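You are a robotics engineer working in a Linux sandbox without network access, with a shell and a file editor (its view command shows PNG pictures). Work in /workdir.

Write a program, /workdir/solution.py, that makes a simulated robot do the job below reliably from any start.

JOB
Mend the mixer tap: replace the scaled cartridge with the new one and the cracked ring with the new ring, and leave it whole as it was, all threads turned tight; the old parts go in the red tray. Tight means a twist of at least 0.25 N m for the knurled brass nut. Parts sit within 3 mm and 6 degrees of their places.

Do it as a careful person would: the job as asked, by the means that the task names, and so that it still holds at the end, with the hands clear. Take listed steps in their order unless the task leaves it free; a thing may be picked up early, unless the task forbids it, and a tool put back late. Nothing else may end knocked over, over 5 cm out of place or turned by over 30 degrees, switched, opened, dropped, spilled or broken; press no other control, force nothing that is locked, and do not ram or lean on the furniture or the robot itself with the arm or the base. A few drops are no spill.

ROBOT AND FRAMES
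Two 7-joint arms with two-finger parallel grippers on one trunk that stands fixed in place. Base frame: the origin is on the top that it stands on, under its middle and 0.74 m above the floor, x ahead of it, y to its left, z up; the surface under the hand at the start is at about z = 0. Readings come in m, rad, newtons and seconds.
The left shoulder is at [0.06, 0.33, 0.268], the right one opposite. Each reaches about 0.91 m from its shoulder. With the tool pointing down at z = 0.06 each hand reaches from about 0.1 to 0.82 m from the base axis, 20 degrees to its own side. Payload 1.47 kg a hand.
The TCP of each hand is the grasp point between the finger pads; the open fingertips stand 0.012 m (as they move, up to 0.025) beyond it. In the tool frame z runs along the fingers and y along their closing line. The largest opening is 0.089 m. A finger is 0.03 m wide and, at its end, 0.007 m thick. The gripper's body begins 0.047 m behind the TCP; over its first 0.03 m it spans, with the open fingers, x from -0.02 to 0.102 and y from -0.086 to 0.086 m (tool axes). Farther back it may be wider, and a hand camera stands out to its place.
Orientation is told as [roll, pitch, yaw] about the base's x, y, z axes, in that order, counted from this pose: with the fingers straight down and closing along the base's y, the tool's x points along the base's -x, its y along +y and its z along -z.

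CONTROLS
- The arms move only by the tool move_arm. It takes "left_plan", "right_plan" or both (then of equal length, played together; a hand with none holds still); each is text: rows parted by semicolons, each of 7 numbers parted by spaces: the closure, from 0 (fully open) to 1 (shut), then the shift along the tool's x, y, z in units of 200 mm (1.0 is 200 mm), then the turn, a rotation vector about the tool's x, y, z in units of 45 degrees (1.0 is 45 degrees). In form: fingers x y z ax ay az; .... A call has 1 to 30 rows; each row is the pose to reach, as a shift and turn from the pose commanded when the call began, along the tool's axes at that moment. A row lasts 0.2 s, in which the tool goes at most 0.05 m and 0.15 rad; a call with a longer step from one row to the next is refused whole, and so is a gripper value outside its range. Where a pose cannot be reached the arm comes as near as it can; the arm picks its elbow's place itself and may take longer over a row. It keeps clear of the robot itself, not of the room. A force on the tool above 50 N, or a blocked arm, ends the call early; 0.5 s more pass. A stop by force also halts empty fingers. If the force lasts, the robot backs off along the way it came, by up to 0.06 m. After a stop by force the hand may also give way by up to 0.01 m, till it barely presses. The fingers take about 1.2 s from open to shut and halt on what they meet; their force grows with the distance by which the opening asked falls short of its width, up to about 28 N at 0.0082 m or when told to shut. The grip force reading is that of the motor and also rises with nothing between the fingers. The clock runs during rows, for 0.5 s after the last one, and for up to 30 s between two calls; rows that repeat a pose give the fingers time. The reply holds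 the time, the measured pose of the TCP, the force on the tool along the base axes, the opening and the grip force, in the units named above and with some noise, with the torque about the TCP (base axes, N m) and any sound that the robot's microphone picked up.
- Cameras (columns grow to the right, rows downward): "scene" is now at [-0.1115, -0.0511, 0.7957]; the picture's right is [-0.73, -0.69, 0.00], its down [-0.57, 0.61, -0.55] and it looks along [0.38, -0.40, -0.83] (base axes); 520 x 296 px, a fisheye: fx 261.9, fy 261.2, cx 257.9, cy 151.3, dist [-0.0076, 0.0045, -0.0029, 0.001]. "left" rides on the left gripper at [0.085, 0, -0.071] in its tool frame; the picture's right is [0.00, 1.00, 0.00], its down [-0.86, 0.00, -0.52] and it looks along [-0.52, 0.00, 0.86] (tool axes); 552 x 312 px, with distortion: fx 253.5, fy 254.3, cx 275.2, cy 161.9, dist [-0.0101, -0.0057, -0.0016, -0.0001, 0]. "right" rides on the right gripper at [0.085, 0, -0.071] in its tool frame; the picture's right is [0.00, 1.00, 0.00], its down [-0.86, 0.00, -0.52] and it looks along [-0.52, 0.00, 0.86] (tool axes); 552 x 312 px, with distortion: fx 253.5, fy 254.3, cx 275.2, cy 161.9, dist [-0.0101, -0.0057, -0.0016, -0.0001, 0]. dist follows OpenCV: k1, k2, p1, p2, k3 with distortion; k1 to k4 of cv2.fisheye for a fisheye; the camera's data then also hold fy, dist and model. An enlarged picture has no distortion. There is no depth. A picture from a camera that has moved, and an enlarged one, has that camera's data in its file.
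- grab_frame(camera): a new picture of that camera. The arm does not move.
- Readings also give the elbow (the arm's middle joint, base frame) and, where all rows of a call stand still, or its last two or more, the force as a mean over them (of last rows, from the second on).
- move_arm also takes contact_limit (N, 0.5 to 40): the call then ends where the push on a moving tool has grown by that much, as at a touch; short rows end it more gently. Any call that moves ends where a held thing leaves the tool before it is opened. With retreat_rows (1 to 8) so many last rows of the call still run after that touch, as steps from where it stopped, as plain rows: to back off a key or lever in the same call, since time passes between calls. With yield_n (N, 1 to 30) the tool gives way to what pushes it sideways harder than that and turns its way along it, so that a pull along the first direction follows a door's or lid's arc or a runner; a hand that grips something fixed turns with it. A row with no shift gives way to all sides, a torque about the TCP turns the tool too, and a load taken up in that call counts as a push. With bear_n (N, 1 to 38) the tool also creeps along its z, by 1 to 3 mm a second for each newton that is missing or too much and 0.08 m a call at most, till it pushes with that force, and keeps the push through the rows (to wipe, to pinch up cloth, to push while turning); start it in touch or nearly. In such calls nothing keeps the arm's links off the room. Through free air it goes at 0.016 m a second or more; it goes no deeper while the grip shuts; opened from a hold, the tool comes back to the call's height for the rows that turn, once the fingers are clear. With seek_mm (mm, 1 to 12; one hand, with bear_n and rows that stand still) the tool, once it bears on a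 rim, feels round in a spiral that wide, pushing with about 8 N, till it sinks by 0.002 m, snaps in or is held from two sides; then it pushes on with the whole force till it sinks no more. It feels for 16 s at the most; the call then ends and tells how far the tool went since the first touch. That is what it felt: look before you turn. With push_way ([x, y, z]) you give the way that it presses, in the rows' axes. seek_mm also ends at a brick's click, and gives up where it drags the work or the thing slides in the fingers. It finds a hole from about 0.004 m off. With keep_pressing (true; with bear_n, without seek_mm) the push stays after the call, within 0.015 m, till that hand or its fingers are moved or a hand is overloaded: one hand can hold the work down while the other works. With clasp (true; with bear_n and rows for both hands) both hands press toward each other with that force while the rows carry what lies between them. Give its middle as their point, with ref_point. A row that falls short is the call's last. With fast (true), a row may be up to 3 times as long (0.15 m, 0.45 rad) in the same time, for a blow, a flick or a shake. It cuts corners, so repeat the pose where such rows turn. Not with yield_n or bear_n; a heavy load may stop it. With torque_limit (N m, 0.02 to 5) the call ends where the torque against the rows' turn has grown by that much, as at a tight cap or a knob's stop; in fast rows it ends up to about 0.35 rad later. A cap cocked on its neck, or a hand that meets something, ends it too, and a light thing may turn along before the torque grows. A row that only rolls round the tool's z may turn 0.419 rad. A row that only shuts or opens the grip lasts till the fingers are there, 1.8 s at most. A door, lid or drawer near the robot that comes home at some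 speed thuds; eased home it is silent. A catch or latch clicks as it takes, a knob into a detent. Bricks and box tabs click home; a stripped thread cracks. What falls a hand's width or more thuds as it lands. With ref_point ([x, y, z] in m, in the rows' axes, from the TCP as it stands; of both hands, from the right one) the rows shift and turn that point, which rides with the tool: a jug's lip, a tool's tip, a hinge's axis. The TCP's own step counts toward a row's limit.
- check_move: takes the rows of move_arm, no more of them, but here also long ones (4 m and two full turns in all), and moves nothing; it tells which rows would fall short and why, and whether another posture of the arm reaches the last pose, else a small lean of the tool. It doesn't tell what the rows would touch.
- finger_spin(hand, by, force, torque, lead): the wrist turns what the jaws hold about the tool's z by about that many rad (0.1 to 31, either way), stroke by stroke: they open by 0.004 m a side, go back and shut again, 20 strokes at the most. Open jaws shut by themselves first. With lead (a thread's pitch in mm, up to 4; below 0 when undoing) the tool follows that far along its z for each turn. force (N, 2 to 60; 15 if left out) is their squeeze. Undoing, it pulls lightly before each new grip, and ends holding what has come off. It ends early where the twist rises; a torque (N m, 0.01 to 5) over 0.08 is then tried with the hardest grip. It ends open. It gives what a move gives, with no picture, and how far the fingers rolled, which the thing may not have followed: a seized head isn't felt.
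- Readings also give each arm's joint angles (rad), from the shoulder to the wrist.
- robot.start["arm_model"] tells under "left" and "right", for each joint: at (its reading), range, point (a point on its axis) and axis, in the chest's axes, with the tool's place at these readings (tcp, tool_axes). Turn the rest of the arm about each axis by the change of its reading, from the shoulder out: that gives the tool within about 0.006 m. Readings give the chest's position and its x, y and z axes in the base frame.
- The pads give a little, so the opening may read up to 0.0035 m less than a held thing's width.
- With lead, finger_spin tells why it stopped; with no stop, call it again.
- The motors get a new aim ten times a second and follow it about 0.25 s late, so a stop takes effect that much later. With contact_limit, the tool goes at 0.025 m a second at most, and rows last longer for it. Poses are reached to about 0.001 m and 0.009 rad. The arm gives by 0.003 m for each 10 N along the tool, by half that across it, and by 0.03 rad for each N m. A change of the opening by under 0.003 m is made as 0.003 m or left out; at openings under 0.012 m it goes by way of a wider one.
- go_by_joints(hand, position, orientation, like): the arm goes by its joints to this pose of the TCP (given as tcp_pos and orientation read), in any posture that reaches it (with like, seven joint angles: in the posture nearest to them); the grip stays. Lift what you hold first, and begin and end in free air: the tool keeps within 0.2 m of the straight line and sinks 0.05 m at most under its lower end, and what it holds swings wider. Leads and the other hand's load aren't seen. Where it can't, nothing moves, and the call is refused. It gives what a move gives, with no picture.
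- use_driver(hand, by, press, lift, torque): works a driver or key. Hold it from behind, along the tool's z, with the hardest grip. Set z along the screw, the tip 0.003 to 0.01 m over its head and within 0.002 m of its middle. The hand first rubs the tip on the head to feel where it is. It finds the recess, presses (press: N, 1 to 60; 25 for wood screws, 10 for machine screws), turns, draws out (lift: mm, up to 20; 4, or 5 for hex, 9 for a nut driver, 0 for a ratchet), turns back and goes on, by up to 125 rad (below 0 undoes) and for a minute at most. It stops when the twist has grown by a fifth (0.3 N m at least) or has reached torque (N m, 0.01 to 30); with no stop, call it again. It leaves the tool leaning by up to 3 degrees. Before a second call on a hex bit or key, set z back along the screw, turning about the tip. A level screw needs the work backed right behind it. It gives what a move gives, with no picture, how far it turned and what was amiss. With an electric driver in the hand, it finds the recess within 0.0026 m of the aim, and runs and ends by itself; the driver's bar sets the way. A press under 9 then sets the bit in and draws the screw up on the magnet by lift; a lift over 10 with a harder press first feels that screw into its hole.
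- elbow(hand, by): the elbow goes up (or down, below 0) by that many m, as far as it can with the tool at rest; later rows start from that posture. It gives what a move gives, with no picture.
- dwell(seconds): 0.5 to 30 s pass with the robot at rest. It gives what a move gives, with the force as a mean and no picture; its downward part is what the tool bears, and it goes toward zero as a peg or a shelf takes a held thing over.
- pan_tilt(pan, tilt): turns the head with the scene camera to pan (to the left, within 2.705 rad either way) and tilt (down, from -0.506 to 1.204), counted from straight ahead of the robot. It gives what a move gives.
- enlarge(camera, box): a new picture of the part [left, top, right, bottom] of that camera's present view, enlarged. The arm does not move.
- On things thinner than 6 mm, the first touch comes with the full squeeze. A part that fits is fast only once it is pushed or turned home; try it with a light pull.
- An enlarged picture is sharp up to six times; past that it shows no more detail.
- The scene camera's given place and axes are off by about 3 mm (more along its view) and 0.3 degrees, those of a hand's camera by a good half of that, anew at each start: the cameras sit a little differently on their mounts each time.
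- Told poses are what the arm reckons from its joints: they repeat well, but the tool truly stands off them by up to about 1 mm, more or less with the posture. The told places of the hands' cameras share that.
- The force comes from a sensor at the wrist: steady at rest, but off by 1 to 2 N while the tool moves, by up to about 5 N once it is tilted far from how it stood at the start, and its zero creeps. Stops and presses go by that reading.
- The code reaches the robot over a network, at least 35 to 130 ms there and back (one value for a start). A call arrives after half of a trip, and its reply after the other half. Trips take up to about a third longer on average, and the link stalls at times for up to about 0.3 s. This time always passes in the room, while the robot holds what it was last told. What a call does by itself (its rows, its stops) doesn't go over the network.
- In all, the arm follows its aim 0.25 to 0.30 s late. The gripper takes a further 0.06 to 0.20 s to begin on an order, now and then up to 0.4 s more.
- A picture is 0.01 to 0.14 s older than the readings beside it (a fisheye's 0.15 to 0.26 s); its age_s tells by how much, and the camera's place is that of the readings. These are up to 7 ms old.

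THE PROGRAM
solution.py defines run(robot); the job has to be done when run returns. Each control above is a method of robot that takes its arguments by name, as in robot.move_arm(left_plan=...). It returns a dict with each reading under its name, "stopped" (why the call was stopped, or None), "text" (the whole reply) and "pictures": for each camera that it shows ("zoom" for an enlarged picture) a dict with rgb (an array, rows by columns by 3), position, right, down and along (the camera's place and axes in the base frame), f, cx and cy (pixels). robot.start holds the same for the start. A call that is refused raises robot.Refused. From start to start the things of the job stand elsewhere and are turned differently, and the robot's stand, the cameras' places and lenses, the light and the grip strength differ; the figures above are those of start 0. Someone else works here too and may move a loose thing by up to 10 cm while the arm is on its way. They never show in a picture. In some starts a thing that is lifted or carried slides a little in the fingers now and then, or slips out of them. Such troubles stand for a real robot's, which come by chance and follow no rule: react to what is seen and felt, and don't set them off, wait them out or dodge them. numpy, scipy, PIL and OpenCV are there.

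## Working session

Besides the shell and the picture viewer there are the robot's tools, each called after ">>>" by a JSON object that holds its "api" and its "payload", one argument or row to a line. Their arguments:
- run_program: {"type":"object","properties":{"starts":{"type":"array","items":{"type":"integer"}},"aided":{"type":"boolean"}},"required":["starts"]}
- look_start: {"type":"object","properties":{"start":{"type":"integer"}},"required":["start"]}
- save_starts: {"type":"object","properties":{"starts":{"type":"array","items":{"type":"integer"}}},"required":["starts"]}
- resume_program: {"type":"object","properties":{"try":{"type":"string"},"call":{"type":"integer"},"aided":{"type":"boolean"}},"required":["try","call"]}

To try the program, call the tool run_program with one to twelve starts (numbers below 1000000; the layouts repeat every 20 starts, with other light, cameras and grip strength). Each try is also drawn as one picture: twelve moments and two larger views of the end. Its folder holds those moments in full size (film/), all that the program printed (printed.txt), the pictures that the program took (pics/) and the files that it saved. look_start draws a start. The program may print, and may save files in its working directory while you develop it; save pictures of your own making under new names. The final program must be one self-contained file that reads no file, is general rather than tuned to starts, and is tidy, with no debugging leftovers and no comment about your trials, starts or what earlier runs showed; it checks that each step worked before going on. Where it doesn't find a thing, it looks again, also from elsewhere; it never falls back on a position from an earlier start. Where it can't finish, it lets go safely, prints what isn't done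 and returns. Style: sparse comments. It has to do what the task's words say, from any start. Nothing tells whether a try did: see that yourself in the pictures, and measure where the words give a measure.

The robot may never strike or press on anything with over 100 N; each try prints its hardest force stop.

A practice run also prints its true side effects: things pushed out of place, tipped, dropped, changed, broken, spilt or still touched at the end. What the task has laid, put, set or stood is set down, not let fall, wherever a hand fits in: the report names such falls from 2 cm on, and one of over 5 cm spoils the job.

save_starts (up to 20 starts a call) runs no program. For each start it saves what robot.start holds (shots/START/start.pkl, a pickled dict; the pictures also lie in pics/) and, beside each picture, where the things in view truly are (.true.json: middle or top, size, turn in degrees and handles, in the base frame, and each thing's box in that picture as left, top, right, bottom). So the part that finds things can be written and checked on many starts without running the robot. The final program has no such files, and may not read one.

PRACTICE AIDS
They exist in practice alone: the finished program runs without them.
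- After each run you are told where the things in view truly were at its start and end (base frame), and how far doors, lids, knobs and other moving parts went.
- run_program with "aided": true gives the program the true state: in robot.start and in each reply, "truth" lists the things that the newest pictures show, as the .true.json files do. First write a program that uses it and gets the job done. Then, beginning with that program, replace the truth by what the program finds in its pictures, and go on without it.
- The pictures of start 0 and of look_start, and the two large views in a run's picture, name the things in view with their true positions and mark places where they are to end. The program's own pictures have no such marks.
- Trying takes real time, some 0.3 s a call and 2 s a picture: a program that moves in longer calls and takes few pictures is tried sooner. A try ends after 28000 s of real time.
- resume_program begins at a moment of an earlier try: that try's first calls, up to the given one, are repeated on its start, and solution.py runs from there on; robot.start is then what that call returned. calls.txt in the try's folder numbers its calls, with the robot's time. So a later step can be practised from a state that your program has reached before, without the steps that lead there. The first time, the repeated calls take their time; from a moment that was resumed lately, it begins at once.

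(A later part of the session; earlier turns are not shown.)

```bash
cd /workdir && cat dev/p4.py
```

```text
# ---------------------------------------------------------------- the job

@dataclass(eq=False)
class Part:
    name: str
    outline: Callable
    profile: tuple          # (r, z) in mm, from its foot round to its top
    tilts: tuple            # how it may come to rest, in groups that look alike
    radius: float
    height: float
    width: float            # where the fingers take it
    hold: float             # the TCP's height over its foot in the grip
    crown: float            # where fingertips meet it from above, over its foot
    seat: float             # its foot's height in the tap ...
    entry: float            # ... where it may first meet the tap
    guided: float           # ... and from where the tap guides it
    push: float = 0.0       # the force that the grip can push it on with, if it is a push fit
    sides: int = 0          # how many ways the fingers can take it; 0 if round
    handle: tuple = ()
    pose: Pose = None       # where it stands when loose; a score of 0 means somewhere near there
    proud: float = 0.0      # how far over its seat it stands when in the tap

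    @property
    def footprint(self):
        return [(0, self.radius), *self.handle]

    @property
    def opening(self):
        return self.width + (0.016 if self.height < 0.01 else 0.022)


LYING, LEANING = PI / 2, 0.4
CUP_TILTS = (0, PI), (LYING,), (LEANING, PI - LEANING)


def lever():
    return Part("lever", lever_outline, ((5.5, 0), (19, 0), (19, 22), (0, 24)), ((0,), (PI,)),
                radius=0.019, height=0.028, width=0.038, hold=0.028, crown=0.0215,
                seat=0.133, entry=0.144, guided=0.141, push=15, sides=2,
                handle=((0.035, 0.012), (0.055, 0.012), (0.078, 0.012)))


def cover():
    return Part("cover", cover_outline, ((23.5, 0), (27, 0), (26.3, 31), (9, 36)), CUP_TILTS,
                radius=0.027, height=0.036, width=0.054, hold=0.032, crown=0.036,
                seat=0.095, entry=0.124, guided=0.105, push=8)


def nut():
    return Part("nut", nut_outline, ((20, 0), (23, 0), (23, 26), (11, 26)), CUP_TILTS,
                radius=0.023, height=0.026, width=0.046, hold=0.028, crown=0.026,
                seat=0.098, entry=0.12, guided=0.108)


def ring(name):
    return Part(name, ring_outline, ((11, 0), (17, 0), (17, 8), (11, 8)), ((0,), (LEANING,)),
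                radius=0.017, height=0.008, width=0.034, hold=0.026, crown=0.008,
                seat=0.112, entry=0.122, guided=0.116)


def cartridge(name):
    profile = (0, 0), (15, 0), (15, 34), (10, 34), (10, 44), (5.3, 44), (5.3, 66), (0, 66)
    return Part(name, cartridge_outline, profile, ((0,), (LYING,)),
                radius=0.019, height=0.066, width=0.009, hold=0.071, crown=0.066,
                seat=0.078, entry=0.107, guided=0.102, push=30, sides=4)


ALL_YAWS = np.arange(24) * PI / 12
LOOKOUTS = ((0.42, 0.22, -0.36), (0.24, 0.14, -0.22), (0.33, 0.4, -0.55), (0.35, 0.1, -0.2))
COLLAR = 0.107
HOVER = 0.115
CLEAR = 0.17
HIGH = 0.26
FINGERTIP = 0.025
SLANT = 0.65
CONVINCING = 0.19
TIGHT = 0.35


class Job:
    def __init__(self, robot):
        self.robot, self.arms = robot, (Arm(robot, "left"), Arm(robot, "right"))
        self.lever, self.cover, self.nut = lever(), cover(), nut()
        self.old_ring, self.new_ring = ring("cracked ring"), ring("new ring")
        self.old_cartridge, self.new_cartridge = cartridge("scaled cartridge"), cartridge("new cartridge")
        self.stack = [self.old_cartridge, self.old_ring, self.nut, self.cover, self.lever]
        self.parts = self.stack + [self.new_cartridge, self.new_ring]
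        self.steps = [(step, part) for step, parts in (
            (self.find_spare, (self.new_ring, self.new_cartridge)),
            (self.put_aside, (self.lever, self.cover, self.nut)),
            (self.discard, (self.old_ring, self.old_cartridge)),
            (self.fit_on, (self.new_cartridge, self.new_ring, self.nut, self.cover, self.lever))) for part in parts]
        self.arm = self.table = self.held = self.grip = self.bias = None

    @property
    def tap(self):
        return self.table.tap

    def in_tap(self, part):
        return Pose(np.r_[self.tap.xy, part.seat + part.proud], self.tap.yaw)

    def summit(self):
        return max([COLLAR] + [part.seat + part.proud + part.height for part in self.stack])

    def standing(self):
        return [part for part in self.parts if part.pose and part.pose.score]

    def lose(self, part, xy):
        """Notes that the part has to be looked for, from that place on."""
        self.stack = [other for other in self.stack if other is not part]
        self.held, part.pose, part.proud = None, Pose(np.r_[xy, 0]), 0.0

    # ---- getting about

    def survey(self):
        """Looks straight down from both hands till the tap and the trays are found."""
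        views, top = [], None
        for arm in self.arms:
            arm.go_to_height(0.43, rest=0)
        for k, (x, left, right) in enumerate(LOOKOUTS):
            for arm, y in zip(self.arms, (left, right)):
                arm.go([x, y, 0.43], yaw=PI, pitch=0.545)
                views.append(arm.frame())
                top = top or self.spot_lever(arm, views[-1], self.lever.seat)
            if k and top:
                self.table = Table(views, Pose(np.r_[top.xy, 0], top.yaw))
                if self.table.red_tray and self.table.parts_tray:
                    return
        if not (top and self.table.red_tray):
            raise Trouble("the tap or the red tray is not in sight")

    def heights(self, xy=None, but=None):
        at_tap = xy is not None and np.linalg.norm(xy - self.tap.xy) < 0.02
        return self.table.heights([part for part in self.standing() if part is not but],
                                  0.097 if at_tap else self.summit())

    def merit(self, xy, z, gap, yaws, but=None, pitch=0.0):
        """How well the hand fits in at each of the yaws; below 0 where it does not."""
        arm = self.arm
        clear = room(self.heights(xy, but), hand_discs(z, gap, pitch), xy[None], yaws)[:, 0]
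        ease, turn = arm.ease(xy, yaws), np.abs([arm.winding(xy, yaw) for yaw in yaws])
        unfit = (ease < 0.35) | arm.strained(xy, yaws, pitch)
        return np.minimum(clear, 0.025) + 0.004 * np.minimum(ease, 1.2) - 0.0003 * turn - unfit

    def best_yaw(self, xy, z, gap):
        return ALL_YAWS[self.merit(xy, z, gap, ALL_YAWS).argmax()]

    def free_place(self, discs, pitches=()):
        """A place near the tap and a yaw that leave room for the discs, with the tool at these pitches."""
        arm, table, yaws = self.arm, self.table, ALL_YAWS[::2]
        places = CELLS[::3, ::3].reshape(-1, 2)
        places = places[(places[:, 0] > 0.16) & (table.before_leaflet(places) > 0.03) & (arm.distance(places) < 0.59)
                        & (np.minimum(*[other.distance(places) for other in self.arms]) > 0.25)
                        & (np.linalg.norm(places - self.tap.xy, axis=1) < 0.38)]
        height = np.maximum(self.heights(), 0.025 * (table.taken | (table.floor(CELLS) > 0)))
        merit = np.minimum(room(height, discs, places, yaws), 0.022)
        merit -= 0.03 * np.linalg.norm(places - self.tap.xy, axis=1)
        merit -= 0.0007 * np.abs([arm.winding(places, yaw) for yaw in yaws])
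        ease = arm.ease(places, yaws[:, None])
        merit -= np.abs(ease - 1.8) > 0.3 if pitches else ease < 0.8
        merit -= sum(arm.strained(places, yaws[:, None], pitch) for pitch in pitches)
        i, j = np.unravel_index(merit.argmax(), merit.shape)
        return places[j], yaws[i]

    def open_air(self, xy):
        """The nearest place that the hand can cruise to: within reach, between the trunk and the leaflet."""
        arm, leaflet = self.arm, self.table.leaflet
        xy = np.maximum(xy, [0.19, -np.inf])
        xy = arm.shoulder + (xy - arm.shoulder) * np.clip(1, 0.21 / arm.distance(xy), 0.65 / arm.distance(xy))
        return xy + min(0, self.table.before_leaflet(xy)) * unit(leaflet.yaw) if leaflet else xy

    def travel(self, xy, z, yaw, gap=None, pitch=0.0):
        """Goes over the things on the table, round the arm's own post."""
        arm = self.arm
        here, hand = arm.place[:2], dict(yaw=yaw, pitch=pitch, gap=gap)
        if np.linalg.norm(xy - here) < 0.055 and abs(arm.winding(xy, yaw)) < 0.3:
            level = max(z, arm.place[2])
            arm.go([*here, level], [*xy, level], [*xy, z], rest=2, **hand)
            return
        a, b = self.open_air(here), self.open_air(xy)
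        share = np.clip((arm.shoulder - a) @ (b - a) / ((b - a) @ (b - a) + 1e-9), 0, 1)
        level = max(CRUISE, self.summit() + 0.035)
        if arm.place[2] < level - 0.002:
            arm.go([*here, max(arm.place[2], CLEAR)], [*a, level], rest=0)
        level = max(level, arm.place[2])
        arm.go([*a, level], [*self.open_air(a + share * (b - a)), level], [*b, level], rest=0, **hand)
        arm.go([*b, max(z, CRUISE)], [*xy, max(z, CLEAR)], [*xy, z], rest=2, **hand)

    def withdraw(self, arm):
        xy, z = arm.place[:2], arm.place[2]
        inward = arm.shoulder + min(0.6, arm.distance(xy)) * unit(arm.azimuth(xy))
        if z < 0.33:
            arm.go([*xy, max(z, CRUISE)], [*inward, 0.33], rest=0)
        arm.go([0.3, 0.52 * arm.side, 0.42], yaw=PI)

    def use_arm_for(self, *places):
        """Keeps the arm at work if it reaches the places with ease, else takes the nearer."""
        def stretch(arm):
            return max(arm.distance(xy) for xy in (self.tap.xy, *places))

        arm = self.arm if self.arm and stretch(self.arm) < 0.65 else min(self.arms, key=stretch)
        if arm is not self.arm:
            self.withdraw(next(other for other in self.arms if other is not arm))
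            self.arm = arm
        if not arm.calibrated:
            self.calibrate()

    # ---- seeing and feeling

    def spot_lever(self, arm, view, z):
        for xy in dot_hints(view, z + DOTS, 3):
            guess = Pose(np.r_[xy, z])
            near = arm.close_up(guess.place, 0.03, 0.03)
            pose = near and find_dots(near, guess, 0.03)
            if pose:
                return pose
        return None

    def measure(self, part, guess, reach, view=None):
        """The part's pose from a close-up, if it stands within `reach` of the guess; None is the bare tap."""
        radius, height = (part.radius, part.height) if part else (0.019, 0)
        view = view or self.arm.close_up(guess.place, radius + reach + 0.003, height)
        if view is None:
            return None
        if part is self.lever:
            return find_dots(view, guess, reach + 0.01)
        outline = collar_outline if not part else stem_outline if part.sides and part in self.stack else part.outline
        pose = fit(view, outline, guess, (reach, reach, 0), 0.15 if not part or part.sides else 0)
        return pose if pose.score > 0.11 + 4 * reach else None

    def tap_top(self):
        """The tap's topmost part and its pose; None stands for the collar."""
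        if self.stack:
            return self.stack[-1], self.in_tap(self.stack[-1])
        return None, Pose(np.r_[self.tap.xy, COLLAR], self.tap.yaw)

    def sight_plate(self, reach):
        """Finds the tap by its base plate; it may have been turned or pushed."""
        middle = self.tap.xy + 0.04 * unit(self.tap.yaw)
        yaw = self.best_yaw(middle, 0.25, FULL_GAP)
        self.travel(self.open_air(middle + 0.03 * unit(yaw)), 0.25, yaw, None if self.held else FULL_GAP)
        pose = fit(self.arm.frame(), plate_outline, self.tap, (reach, reach, 0), 0.5, step=0.003)
        if pose.score > 0.16:
            self.table.tap = pose

    def sight_tap(self, yaw):
        """Hovers by the tap, so that nothing held hides it, and finds its topmost part anew."""
        held = self.held
        z = self.summit() + (held.hold + 0.024 if held else 0.04)
        aside = np.array([0.03, 0.04 * bool(held.handle)] if held else [0, 0])
        for turn, reach in ((0, 0.007), (0, 0.02), (1.2, 0.01)):
            yaw += turn * np.sign(wrap(yaw - self.arm.azimuth(self.tap.xy)))
            if turn:
                self.sight_plate(0.11)
            self.travel(self.tap.xy + turned(aside, yaw), z, yaw, None if held else FULL_GAP)
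            top, guess = self.tap_top()
            pose = self.measure(top, guess, reach)
            if pose and top and top.proud:
                return pose
            if pose:
                keyed = not top or top is self.lever
                self.table.tap = Pose(np.r_[pose.xy, 0], pose.yaw if keyed else self.tap.yaw)
                return Pose(pose.place, self.tap.yaw, pose.score)
        if top and top.proud:
            return guess
        raise Miss("the tap does not look as it should")

    def sight_red_tray(self, yaw):
        tray = self.table.red_tray
        self.travel(self.open_air(tray.xy - 0.02 * unit(yaw)), CRUISE, yaw, None if self.held else FULL_GAP)
        self.table.red_tray = find_tray(from_above([self.arm.frame()], redness, 0.02), 0.6) or tray
        return self.table.red_tray

    def calibrate(self):
        """Finds the camera's true mounting from views of the tap all round."""
        arm, sights = self.arm, []
        top, guess = self.tap_top()
        level = guess.place[2] + (DOTS if top is self.lever else top.crown if top else 0)
        turns = [0.6, 1.9, 3.2, 4.5, 5.7]
        if abs(arm.winding(self.tap.xy, arm.azimuth(self.tap.xy) + turns[0])) > PI:
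            turns.reverse()
        for turn, z in zip(turns, (0.235, 0.2, 0.235, 0.2, 0.2)):
            self.travel(self.tap.xy, z, arm.azimuth(self.tap.xy) + turn, FULL_GAP)
            view = arm.close_up(np.r_[self.tap.xy, level - 0.026], 0.042, 0.03)
            pose = view and self.measure(top, guess, 0.012, view)
            if pose:
                sights.append((view.picture, view.pixel([*pose.xy, level])))
        if len(sights) < 3:
            self.sight_plate(0.11)
            raise Miss("the tap cannot be seen well enough")

        def misfit(x):
            misses = [View(picture, x[:6]).point(pixel, level) - x[6:] for picture, pixel in sights]
            return np.r_[np.ravel(misses) / 0.0002, x[:3] / 0.002, x[3:6] / 0.003]

        x = least_squares(misfit, np.r_[arm.fix, self.tap.xy], x_scale=0.001).x
        arm.fix, arm.calibrated = x[:6], True
        self.table.tap = Pose(np.r_[x[6:], 0], self.tap.yaw)

    def feel_for(self, part, margin, force=0):
        """Finds by a touch from above, or a push of that force, whether and how high the part sits in the tap."""
        arm = self.arm
        seated = part.seat + part.crown + FINGERTIP
        near = np.linalg.norm(arm.place[:2] - self.tap.xy) < 0.02
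        self.travel(self.tap.xy, seated + margin, arm.yaw if near else self.best_yaw(self.tap.xy, seated, 0))
        arm.set_gap(0 if part.sides else 0.026)
        if arm.touch_down(seated - 0.005) and force and arm.tcp[2] > seated - 0.003:
            arm.go(rest=8, bear_n=force, yield_n=3)
< truncated lines 311-379 >
....radius + 0.008, part.height)
        if not view or part is self.old_cartridge:
            return view and fit(view, cartridge_outline, guess, (0.003, 0.003, 0), PI / 4)
        pose = fit(view, shoulder_outline, guess, (0.004, 0.004, 0))
        pose.yaw = lug_yaw(view, pose.place)
        return None if pose.yaw is None else pose

    def locate(self, part):
        """Finds a part that is not where it was, in the tap or on the table, and there stands it free."""
        if not part.pose or part.pose.score:
            return
        self.use_arm_for(part.pose.xy)
        if np.linalg.norm(part.pose.xy - self.tap.xy) < 0.07 and self.feel_for(part, 0.06):
            return
        for _ in range(5):
            pose = self.search(part)
            self.use_arm_for(pose.xy)
            if not pose.tilt and self.grasp(part, pose)[1] > 0:
                part.pose = pose
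                return
            self.lose(part, pose.xy)
            self.rescue(part, pose)
        raise Trouble(f"the {part.name} cannot be stood up")

    def holds(self, part, pose):
        """Ways to take a part as it rests, the best first: place, yaw, pitch, and whether it is then tipped."""
        any_yaw = not (pose.tilt % PI or part.handle)
        half = part.height / 2 if pose.tilt == LYING else part.radius
        ways, merits = [], []
        for pitch in (-SLANT, 0.0, SLANT):
            for turn in ALL_YAWS[::2] if any_yaw else (0, PI):
                yaw, tips = pose.yaw + turn, pitch < 0 and pose.tilt in (LYING, PI) and (any_yaw or not turn)
                place = pose.place + [*tips * (half - 0.029) * unit(yaw), 0.03 if pitch else 0.026]
                merit = self.merit(place[:2], place[2], 2 * part.radius + 0.02, np.array([yaw]), part, pitch)[0]
                ways.append((place, yaw, pitch, tips))
                merits.append(merit + 0.04 * (tips and merit > -0.008))
        return [ways[k] for k in np.argsort(merits)[::-1]]

    def rescue(self, part, pose):
        """Takes a part that has fallen over or is hemmed in, and puts it in the open, tipped toward upright."""
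        arm, gap = self.arm, 2 * part.radius + 0.02
        for place, yaw, pitch, tips in self.holds(part, pose)[:3]:
            back = pointing_down(yaw, pitch) @ [0, 0, -0.07]
            self.travel((place + back)[:2], HIGH, yaw, gap)
            arm.go(arm.place, yaw=yaw, pitch=pitch)
            arm.go(place + back, place, step=0.01, contact_limit=5)
            if np.linalg.norm(arm.tcp - place) < 0.016:
                arm.set_gap(0)
                if 1.5 * part.radius < arm.gap < 2 * part.radius + 0.002:
                    break
                arm.set_gap(gap)
            arm.go(arm.place + back, [*(place + back)[:2], HIGH])
        else:
            return
        self.held, self.grip, arm.load = part, Pose(np.array([0, 0, -0.03])), arm.gap
        last, reverse = pitch + tips * (1.95 if part.handle else PI / 2), 0 if tips else whole(yaw - pose.yaw, 2)
        pitches = -SLANT, last * np.cos(reverse)
        discs = [disc for slant in pitches for disc in hand_discs(0.03, gap, slant)]
        xy, heading = self.free_place(discs + [(a, 0, 0.04, 0) for a in (-0.05, 0, 0.05)], pitches)
        arm.go(place + 0.5 * back + [0, 0, 0.01], [*(place + 0.5 * back)[:2], HIGH], rest=0)
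        self.travel(xy, HIGH, heading + reverse, pitch=pitch)
        arm.go([*xy, 0.09], yaw=heading + reverse, pitch=last)
        arm.touch_down(0.038 if last > 1 else 0.02, 3)
        arm.set_gap(gap)
        self.lose(part, xy)
        away = arm.place + arm.R @ [0, 0, -0.1]
        arm.go(away, step=0.02, rest=0)
        arm.go([*away[:2], HIGH], rest=0)

    # ---- handling

    def grasp(self, part, pose):
        """The best yaw to take the part at, which also suits the tap, and how well the hand fits in."""
        turns = np.linspace(0, 2 * PI, part.sides or 24, endpoint=False)
        here = self.merit(pose.xy, pose.place[2] + part.hold, part.opening, pose.yaw + turns, part)
        there = self.merit(self.tap.xy, part.seat + part.hold, part.opening, self.tap.yaw + turns)
        merit = here + there - 0.1 * (here < 0)
        if part is self.new_cartridge:
            merit[1::2] += 0.01
        return pose.yaw + turns[merit.argmax()], here[merit.argmax()]

    def pick(self, part, *then):
        """Takes the part from the tap or the table, with an arm that also reaches where it goes then."""
        self.locate(part)
        place = part.pose or self.in_tap(part)
        self.use_arm_for(place.xy, *then)
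        arm, yaw = self.arm, self.grasp(part, place)[0]
        if part in self.stack:
            pose = self.sight_tap(yaw)
        else:
            self.travel(place.xy, place.place[2] + HOVER, yaw, part.opening)
            pose = self.measure(part, place, 0.008)
        if pose and part.sides:
            yaw = pose.yaw + whole(yaw - pose.yaw, part.sides)
        reached = pose and self.reach_round(part, pose, yaw)
        if reached and part is self.nut and part in self.stack:
            self.unscrew()
        elif reached:
            arm.set_gap(0)
        if not (reached and -0.004 < arm.gap - part.width < 0.002):
            arm.set_gap(part.opening)
            if part.pose or part.proud:
                self.lose(part, place.xy)
            raise Miss(f"the fingers did not get the {part.name}")
        self.held, part.pose, arm.load = part, None, part.width
        if part in self.stack:
            self.pull_off()

    def reach_round(self, part, pose, yaw):
        """Lowers the open fingers round the part and notes how it stands between them."""
        arm = self.arm
        above = pose.place[2] + part.height + 0.035
        self.travel(pose.xy, above, yaw, part.opening)
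        if np.linalg.norm(arm.tcp[:2] - pose.xy) > 0.0006:
            arm.aim([*pose.xy, above], yaw)
        if arm.touch_down(pose.place[2] + part.hold, 6):
            return False
        view = arm.close_up(pose.place, part.radius + 0.006, part.height)
        pose = self.measure(part, pose, 0.003, view) or part.proud and pose
        if pose:
            frame = about_z(yaw_of(arm.axes))
            turn = whole(pose.yaw - yaw, 4) if part.sides == 4 else wrap(pose.yaw - yaw_of(arm.axes))
            self.grip = Pose((pose.place - arm.tcp) @ frame * [1, 0, 1], turn)
            free = pose if part in self.stack else fit(view, part.outline, pose, (0.003, 0.003, 0.003), step=0.0003)
            self.bias = (free.place - pose.place) @ frame
        return bool(pose)

    def unscrew(self):
        """Undoes the nut in long strokes till it follows a light pull."""
        arm = self.arm
        place, yaw = arm.place, arm.azimuth(arm.place) + 0.6
        for _ in range(9):
            arm.set_gap(self.nut.opening)
            arm.aim(place, yaw)
            arm.set_gap(0)
            if not arm.go(place + [0, 0, 0.0016], yaw=yaw + 5, torque_limit=0.5):
                place = place + [0, 0, 0.0016]
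            arm.go(place + [0, 0, 0.003], rest=2)
            if arm.push > -3:
                return

    def pull_off(self):
        """Pulls the held part out of the tap, gently enough that the tap stays standing."""
        arm, part = self.arm, self.held
        start, weight = arm.tcp[2], 2.5
        for _ in range(25):
            arm.go(arm.place + [0, 0, 0.002], rest=0)
            risen = arm.tcp[2] - start
            if risen > 0.003 and arm.push > -weight:
                self.stack, part.proud = [other for other in self.stack if other is not part], 0.0
                return
            if risen > 0.008 and arm.push < -22:
                break
        arm.go_to_height(start, step=0.003)
        self.let_go()
        if part not in self.stack:
            self.lose(part, self.tap.xy)
        raise Miss(f"the {part.name} does not come off")

    def check_grip(self):
        """Measures how the held part sits in the fingers now; it may have slid."""
        arm, part, grip = self.arm, self.held, self.grip
        yaw = yaw_of(arm.axes)
        guess = Pose(arm.tcp + about_z(yaw) @ grip.place, yaw + grip.yaw)
        view = arm.close_up(guess.place - [0, 0, 0.014], part.radius + 0.006, part.height + 0.02)
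        pose = fit(view, part.outline, guess, (0.002, 0.002, 0), 0.25 if part.handle else 0)
        slid = fit(view, part.outline, Pose(guess.place - [0, 0, 0.006], pose.yaw), (0.004, 0.004, 0.012))
        slid.place = slid.place - about_z(yaw) @ self.bias
        if abs(slid.place[2] - guess.place[2]) > 0.0012 and slid.score > 1.1 * pose.score:
            pose = slid
        if pose.score > 0.12:
            self.grip = Pose((pose.place - arm.tcp) @ about_z(yaw), wrap(pose.yaw - yaw))

    def foot(self):
        return self.arm.tcp + about_z(self.arm.yaw) @ self.grip.place

    def let_go(self):
        self.arm.set_gap(self.held.opening)
        self.held = None

    def set_down(self, xy, yaw):
        arm, part = self.arm, self.held
        floor = self.table.floor(xy)
        self.travel(xy, floor + part.hold + 0.028, yaw)
        self.check_grip()
        arm.touch_down(floor + 0.02, 3)
        guess = Pose(np.r_[self.foot()[:2], floor], yaw + self.grip.yaw)
        self.let_go()
        part.pose = guess
        arm.go_to_height(HOVER, rest=2)
        part.pose = self.measure(part, guess, 0.005) or guess
        if not part.pose.score:
            raise Miss(f"the {part.name} does not stand where it was put")

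    def park(self):
        """Stands the held part on a free place near the tap."""
        part, ahead = self.held, np.cos(self.grip.yaw)
        discs = hand_discs(part.hold, part.opening) + [(a * ahead, 0, r, 0) for a, r in part.footprint]
        self.set_down(*self.free_place(discs))
        if part is self.new_cartridge:
            self.lose(part, part.pose.xy)

    def offer(self):
        """Lowers the held part into the tap, turned as it was there, till the tap guides it."""
        arm, part = self.arm, self.held
        for _ in range(2):
            self.sight_tap(self.tap.yaw - self.grip.yaw)
            self.check_grip()
            yaw = self.tap.yaw - self.grip.yaw
            xy, hang = self.tap.xy - turned(self.grip.xy, yaw), -self.grip.place[2]
            self.travel(xy, arm.place[2], yaw)
            arm.aim([*xy, max(part.entry, self.summit()) + 0.005 + hang], yaw)
            arm.touch_down(part.seat + hang - 0.001)
            if self.foot()[2] > part.guided:
                self.check_grip()
            stuck = np.inf
            while part.guided < self.foot()[2] < stuck - 0.002:
                stuck = self.foot()[2]
                arm.go(rest=1, bear_n=9, seek_mm=3)
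            if self.foot()[2] <= part.guided:
                self.table.tap = Pose(np.r_[self.foot()[:2], 0], self.tap.yaw)
                return
        raise Miss(f"the {part.name} does not go in")

    def push_in(self):
        arm, part = self.arm, self.held
        yaw = arm.yaw
        arm.go(rest=12, bear_n=part.push, yield_n=3)
        for turn in (0.06, -0.06, 0.12, -0.12) if part is self.new_cartridge else ():
            if self.foot()[2] > part.seat + 0.003:
                arm.go(arm.place, yaw=yaw + turn, rest=6, bear_n=part.push, yield_n=3)

    def screw_on(self):
        return any(self.arm.spin(by=30, lead=2, force=25, torque=0.1) and self.tighten() for _ in range(5))

    def tighten(self):
        """Turns the nut on in small steps; returns whether the wrist has felt that it is tight."""
        arm, part = self.arm, self.nut
        yaw = arm.azimuth(arm.place) + 3.5
        arm.go(arm.place, yaw=yaw, gap=part.opening, rest=2)
        pose = self.measure(part, self.in_tap(part), 0.007)
        if not pose:
            return False
        self.table.tap = Pose(pose.place * [1, 1, 0], self.tap.yaw)
        arm.aim(pose.place + [0, 0, part.hold], yaw)
        slack, twists = arm.twist, [0.0]
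        arm.set_gap(0)
        while len(twists) < 40 and sum(twist > TIGHT for twist in twists) < 6 and max(twists) < 0.5:
            arm.go(arm.place, yaw=arm.yaw - (0.025 if max(twists) > 0.12 else 0.05))
            twists.append(arm.twist - slack)
        return sorted(twists)[-2] > TIGHT

    # ---- the steps

    def find_spare(self, part):
        tray = self.table.parts_tray
        part.pose = part.pose or Pose(tray.place if tray else 2 * self.tap.place - self.table.red_tray.place)
        self.locate(part)

    def put_aside(self, part):
        self.pick(part)
        self.park()

    def discard(self, part):
        self.pick(part, self.table.red_tray.xy)
        arm, tray = self.arm, self.table.red_tray
        tray = self.sight_red_tray(self.best_yaw(tray.xy, TRAY_FLOOR + part.hold, part.opening))
        way = unit(tray.yaw) * np.sign(unit(tray.yaw) @ (arm.shoulder - tray.xy))
        xy = tray.xy + (0.042 if part.sides else -0.005) * way
        self.set_down(xy, self.best_yaw(xy, TRAY_FLOOR + part.hold, part.opening))
        if outside(self.sight_red_tray(arm.yaw), part.pose.xy, TRAY) > -part.radius:
            raise Miss(f"the {part.name} is not in the red tray")

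    def fit_on(self, part):
        self.locate(part)
        if part in self.stack:
            self.put_aside(part)
        if part.sides:
            self.sight_plate(0.006)
        self.pick(part)
        self.offer()
        tight = part is not self.nut or self.screw_on()
        if part.push:
            self.push_in()
        self.let_go()
        self.lose(part, self.tap.xy)
        if not self.feel_for(part, part.guided - part.seat + 0.005, 38 if part.push else 0) or part.proud or not tight:
            raise Miss(f"the {part.name} is not home")

    def persist(self, step, part):
        for tries_left in range(6, -1, -1):
            try:
                if self.held:
                    self.pull_off()
                    self.park()
                return step(part)
            except (Miss, self.robot.Refused) as miss:
                if isinstance(miss, Slipped):
                    self.lose(part, self.arm.place[:2])
                    self.arm.set_gap(2 * part.radius + 0.02)
                if not tries_left:
                    raise

    def work(self):
        self.survey()
        while self.steps:
            self.persist(*self.steps[0])
            self.steps.pop(0)
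        self.sight_tap(self.arm.yaw)
        self.withdraw(self.arm)

    def give_up(self):
        """Puts down what is held, where it is if there is no better way, and takes the hand away."""
        def put_away():
            self.pull_off()
            self.park()

        def put_straight_down():
            self.arm.touch_down(0.02)
            self.let_go()

        for way in (put_away, put_straight_down):
            with suppress(Trouble, self.robot.Refused):
                if self.held:
                    way()
        with suppress(Trouble, self.robot.Refused):
            if self.arm:
                self.withdraw(self.arm)
```

```bash
cd /workdir && sed -n 305,385p dev/p4.py
```

```text
        seated = part.seat + part.crown + FINGERTIP
        near = np.linalg.norm(arm.place[:2] - self.tap.xy) < 0.02
        self.travel(self.tap.xy, seated + margin, arm.yaw if near else self.best_yaw(self.tap.xy, seated, 0))
        arm.set_gap(0 if part.sides else 0.026)
        if arm.touch_down(seated - 0.005) and force and arm.tcp[2] > seated - 0.003:
            arm.go(rest=8, bear_n=force, yield_n=3)
        proud = arm.tcp[2] - seated
        arm.rise(0.02)
        if proud < -0.0025:
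            return False
        part.pose, part.proud = None, proud if proud > 0.002 else 0.0
        self.stack.append(part)
        return True

    # ---- finding loose parts

    def search(self, part):
        """Looks for a loose part round about where it was, from several sides."""
        middle = part.pose.xy
        for away, turn, tilts in product((0, 0.2), (PI, PI / 2, -PI / 2, 0.6), part.tilts):
            with suppress(Miss):
                pose = self.look_out(part, tilts, middle + away * unit(self.arm.azimuth(middle) + turn), turn)
                if pose:
                    return pose
        raise Trouble(f"the {part.name} is not to be found")

    def look_out(self, part, tilts, xy, turn):
        over = self.open_air(xy)
        self.travel(over, 0.235, self.arm.azimuth(over) + turn, FULL_GAP)
        guesses, pose = self.candidates(part, tilts, xy), None
        while guesses and not pose:
            alike = [guess for guess in guesses if np.linalg.norm(guess.xy - guesses[0].xy) < 0.04]
            pose = self.confirm(part, alike, turn)
            guesses = [guess for guess in guesses if guess not in alike]
        return pose

    def examine(self, part, guess, reach):
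        if part is self.lever and not guess.tilt:
            return self.measure(part, guess, 0.015) or Pose(guess.place)
        extent = 0.085 if part.handle else max(part.radius, part.height / 2) + 0.01
        view = self.arm.close_up(guess.place, extent, max(part.height, 2 * part.radius * np.sin(guess.tilt)))
        return judge(view, part.profile, guess, reach, bool(part.handle)) if view else Pose(guess.place)

    def candidates(self, part, tilts, xy):
        """Poses round xy that look like the part from where the hand is, the best first."""
        arm, view = self.arm, self.arm.frame()
        if part is self.lever and tilts == (0,):
            pose = self.spot_lever(arm, view, 0)
            return [Pose(np.r_[pose.xy, self.table.floor(pose.xy)], pose.yaw, pose.score)] if pose else []
        places = xy + grid(steps(0.17, 0.002), steps(0.17, 0.002)).reshape(-1, 2)
        places = places[self.table.before_leaflet(places) > -0.01]
        for known in [self.tap] + [other.pose for other in self.standing()]:
            places = places[np.linalg.norm(places - known.xy, axis=1) > 0.028]
        if not len(places):
            return []
        places = np.c_[places, self.table.floor(places) * (LEANING not in tilts)]
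        poses = [self.examine(part, guess, 0.005) for tilt in tilts for guess in scan(view, part.profile, tilt, places)]
        return sorted((pose for pose in poses if pose.score > CONVINCING), key=lambda pose: -pose.score)

    def confirm(self, part, guesses, turn):
        """Looks at a place from another side, where only the true one of the guesses still fits."""
        arm, xy = self.arm, self.open_air(guesses[0].xy)
        self.travel(xy, CRUISE, arm.azimuth(xy) + turn + 1.4 * np.sign(turn))
        poses = [self.examine(part, guess, 0.002) for guess in guesses]
        pose = poses[np.argmax([guess.score + 2 * pose.score for guess, pose in zip(guesses, poses)])]
        if pose.score < CONVINCING:
            return None
        return pose if pose.tilt or part.sides < 4 else self.orient(part, pose)

    def orient(self, part, guess):
        """Finds how a cartridge is turned; the new one from straight above, for its lug."""
        arm, yaw = self.arm, self.arm.yaw
        if part is self.new_cartridge:
            self.travel(self.open_air(guess.xy + 0.07 * unit(yaw)), CRUISE, yaw)
        view = arm.close_up(guess.place, part.radius + 0.008, part.height)
        if not view or part is self.old_cartridge:
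            return view and fit(view, cartridge_outline, guess, (0.003, 0.003, 0), PI / 4)
        pose = fit(view, shoulder_outline, guess, (0.004, 0.004, 0))
        pose.yaw = lug_yaw(view, pose.place)
        return None if pose.yaw is None else pose
```

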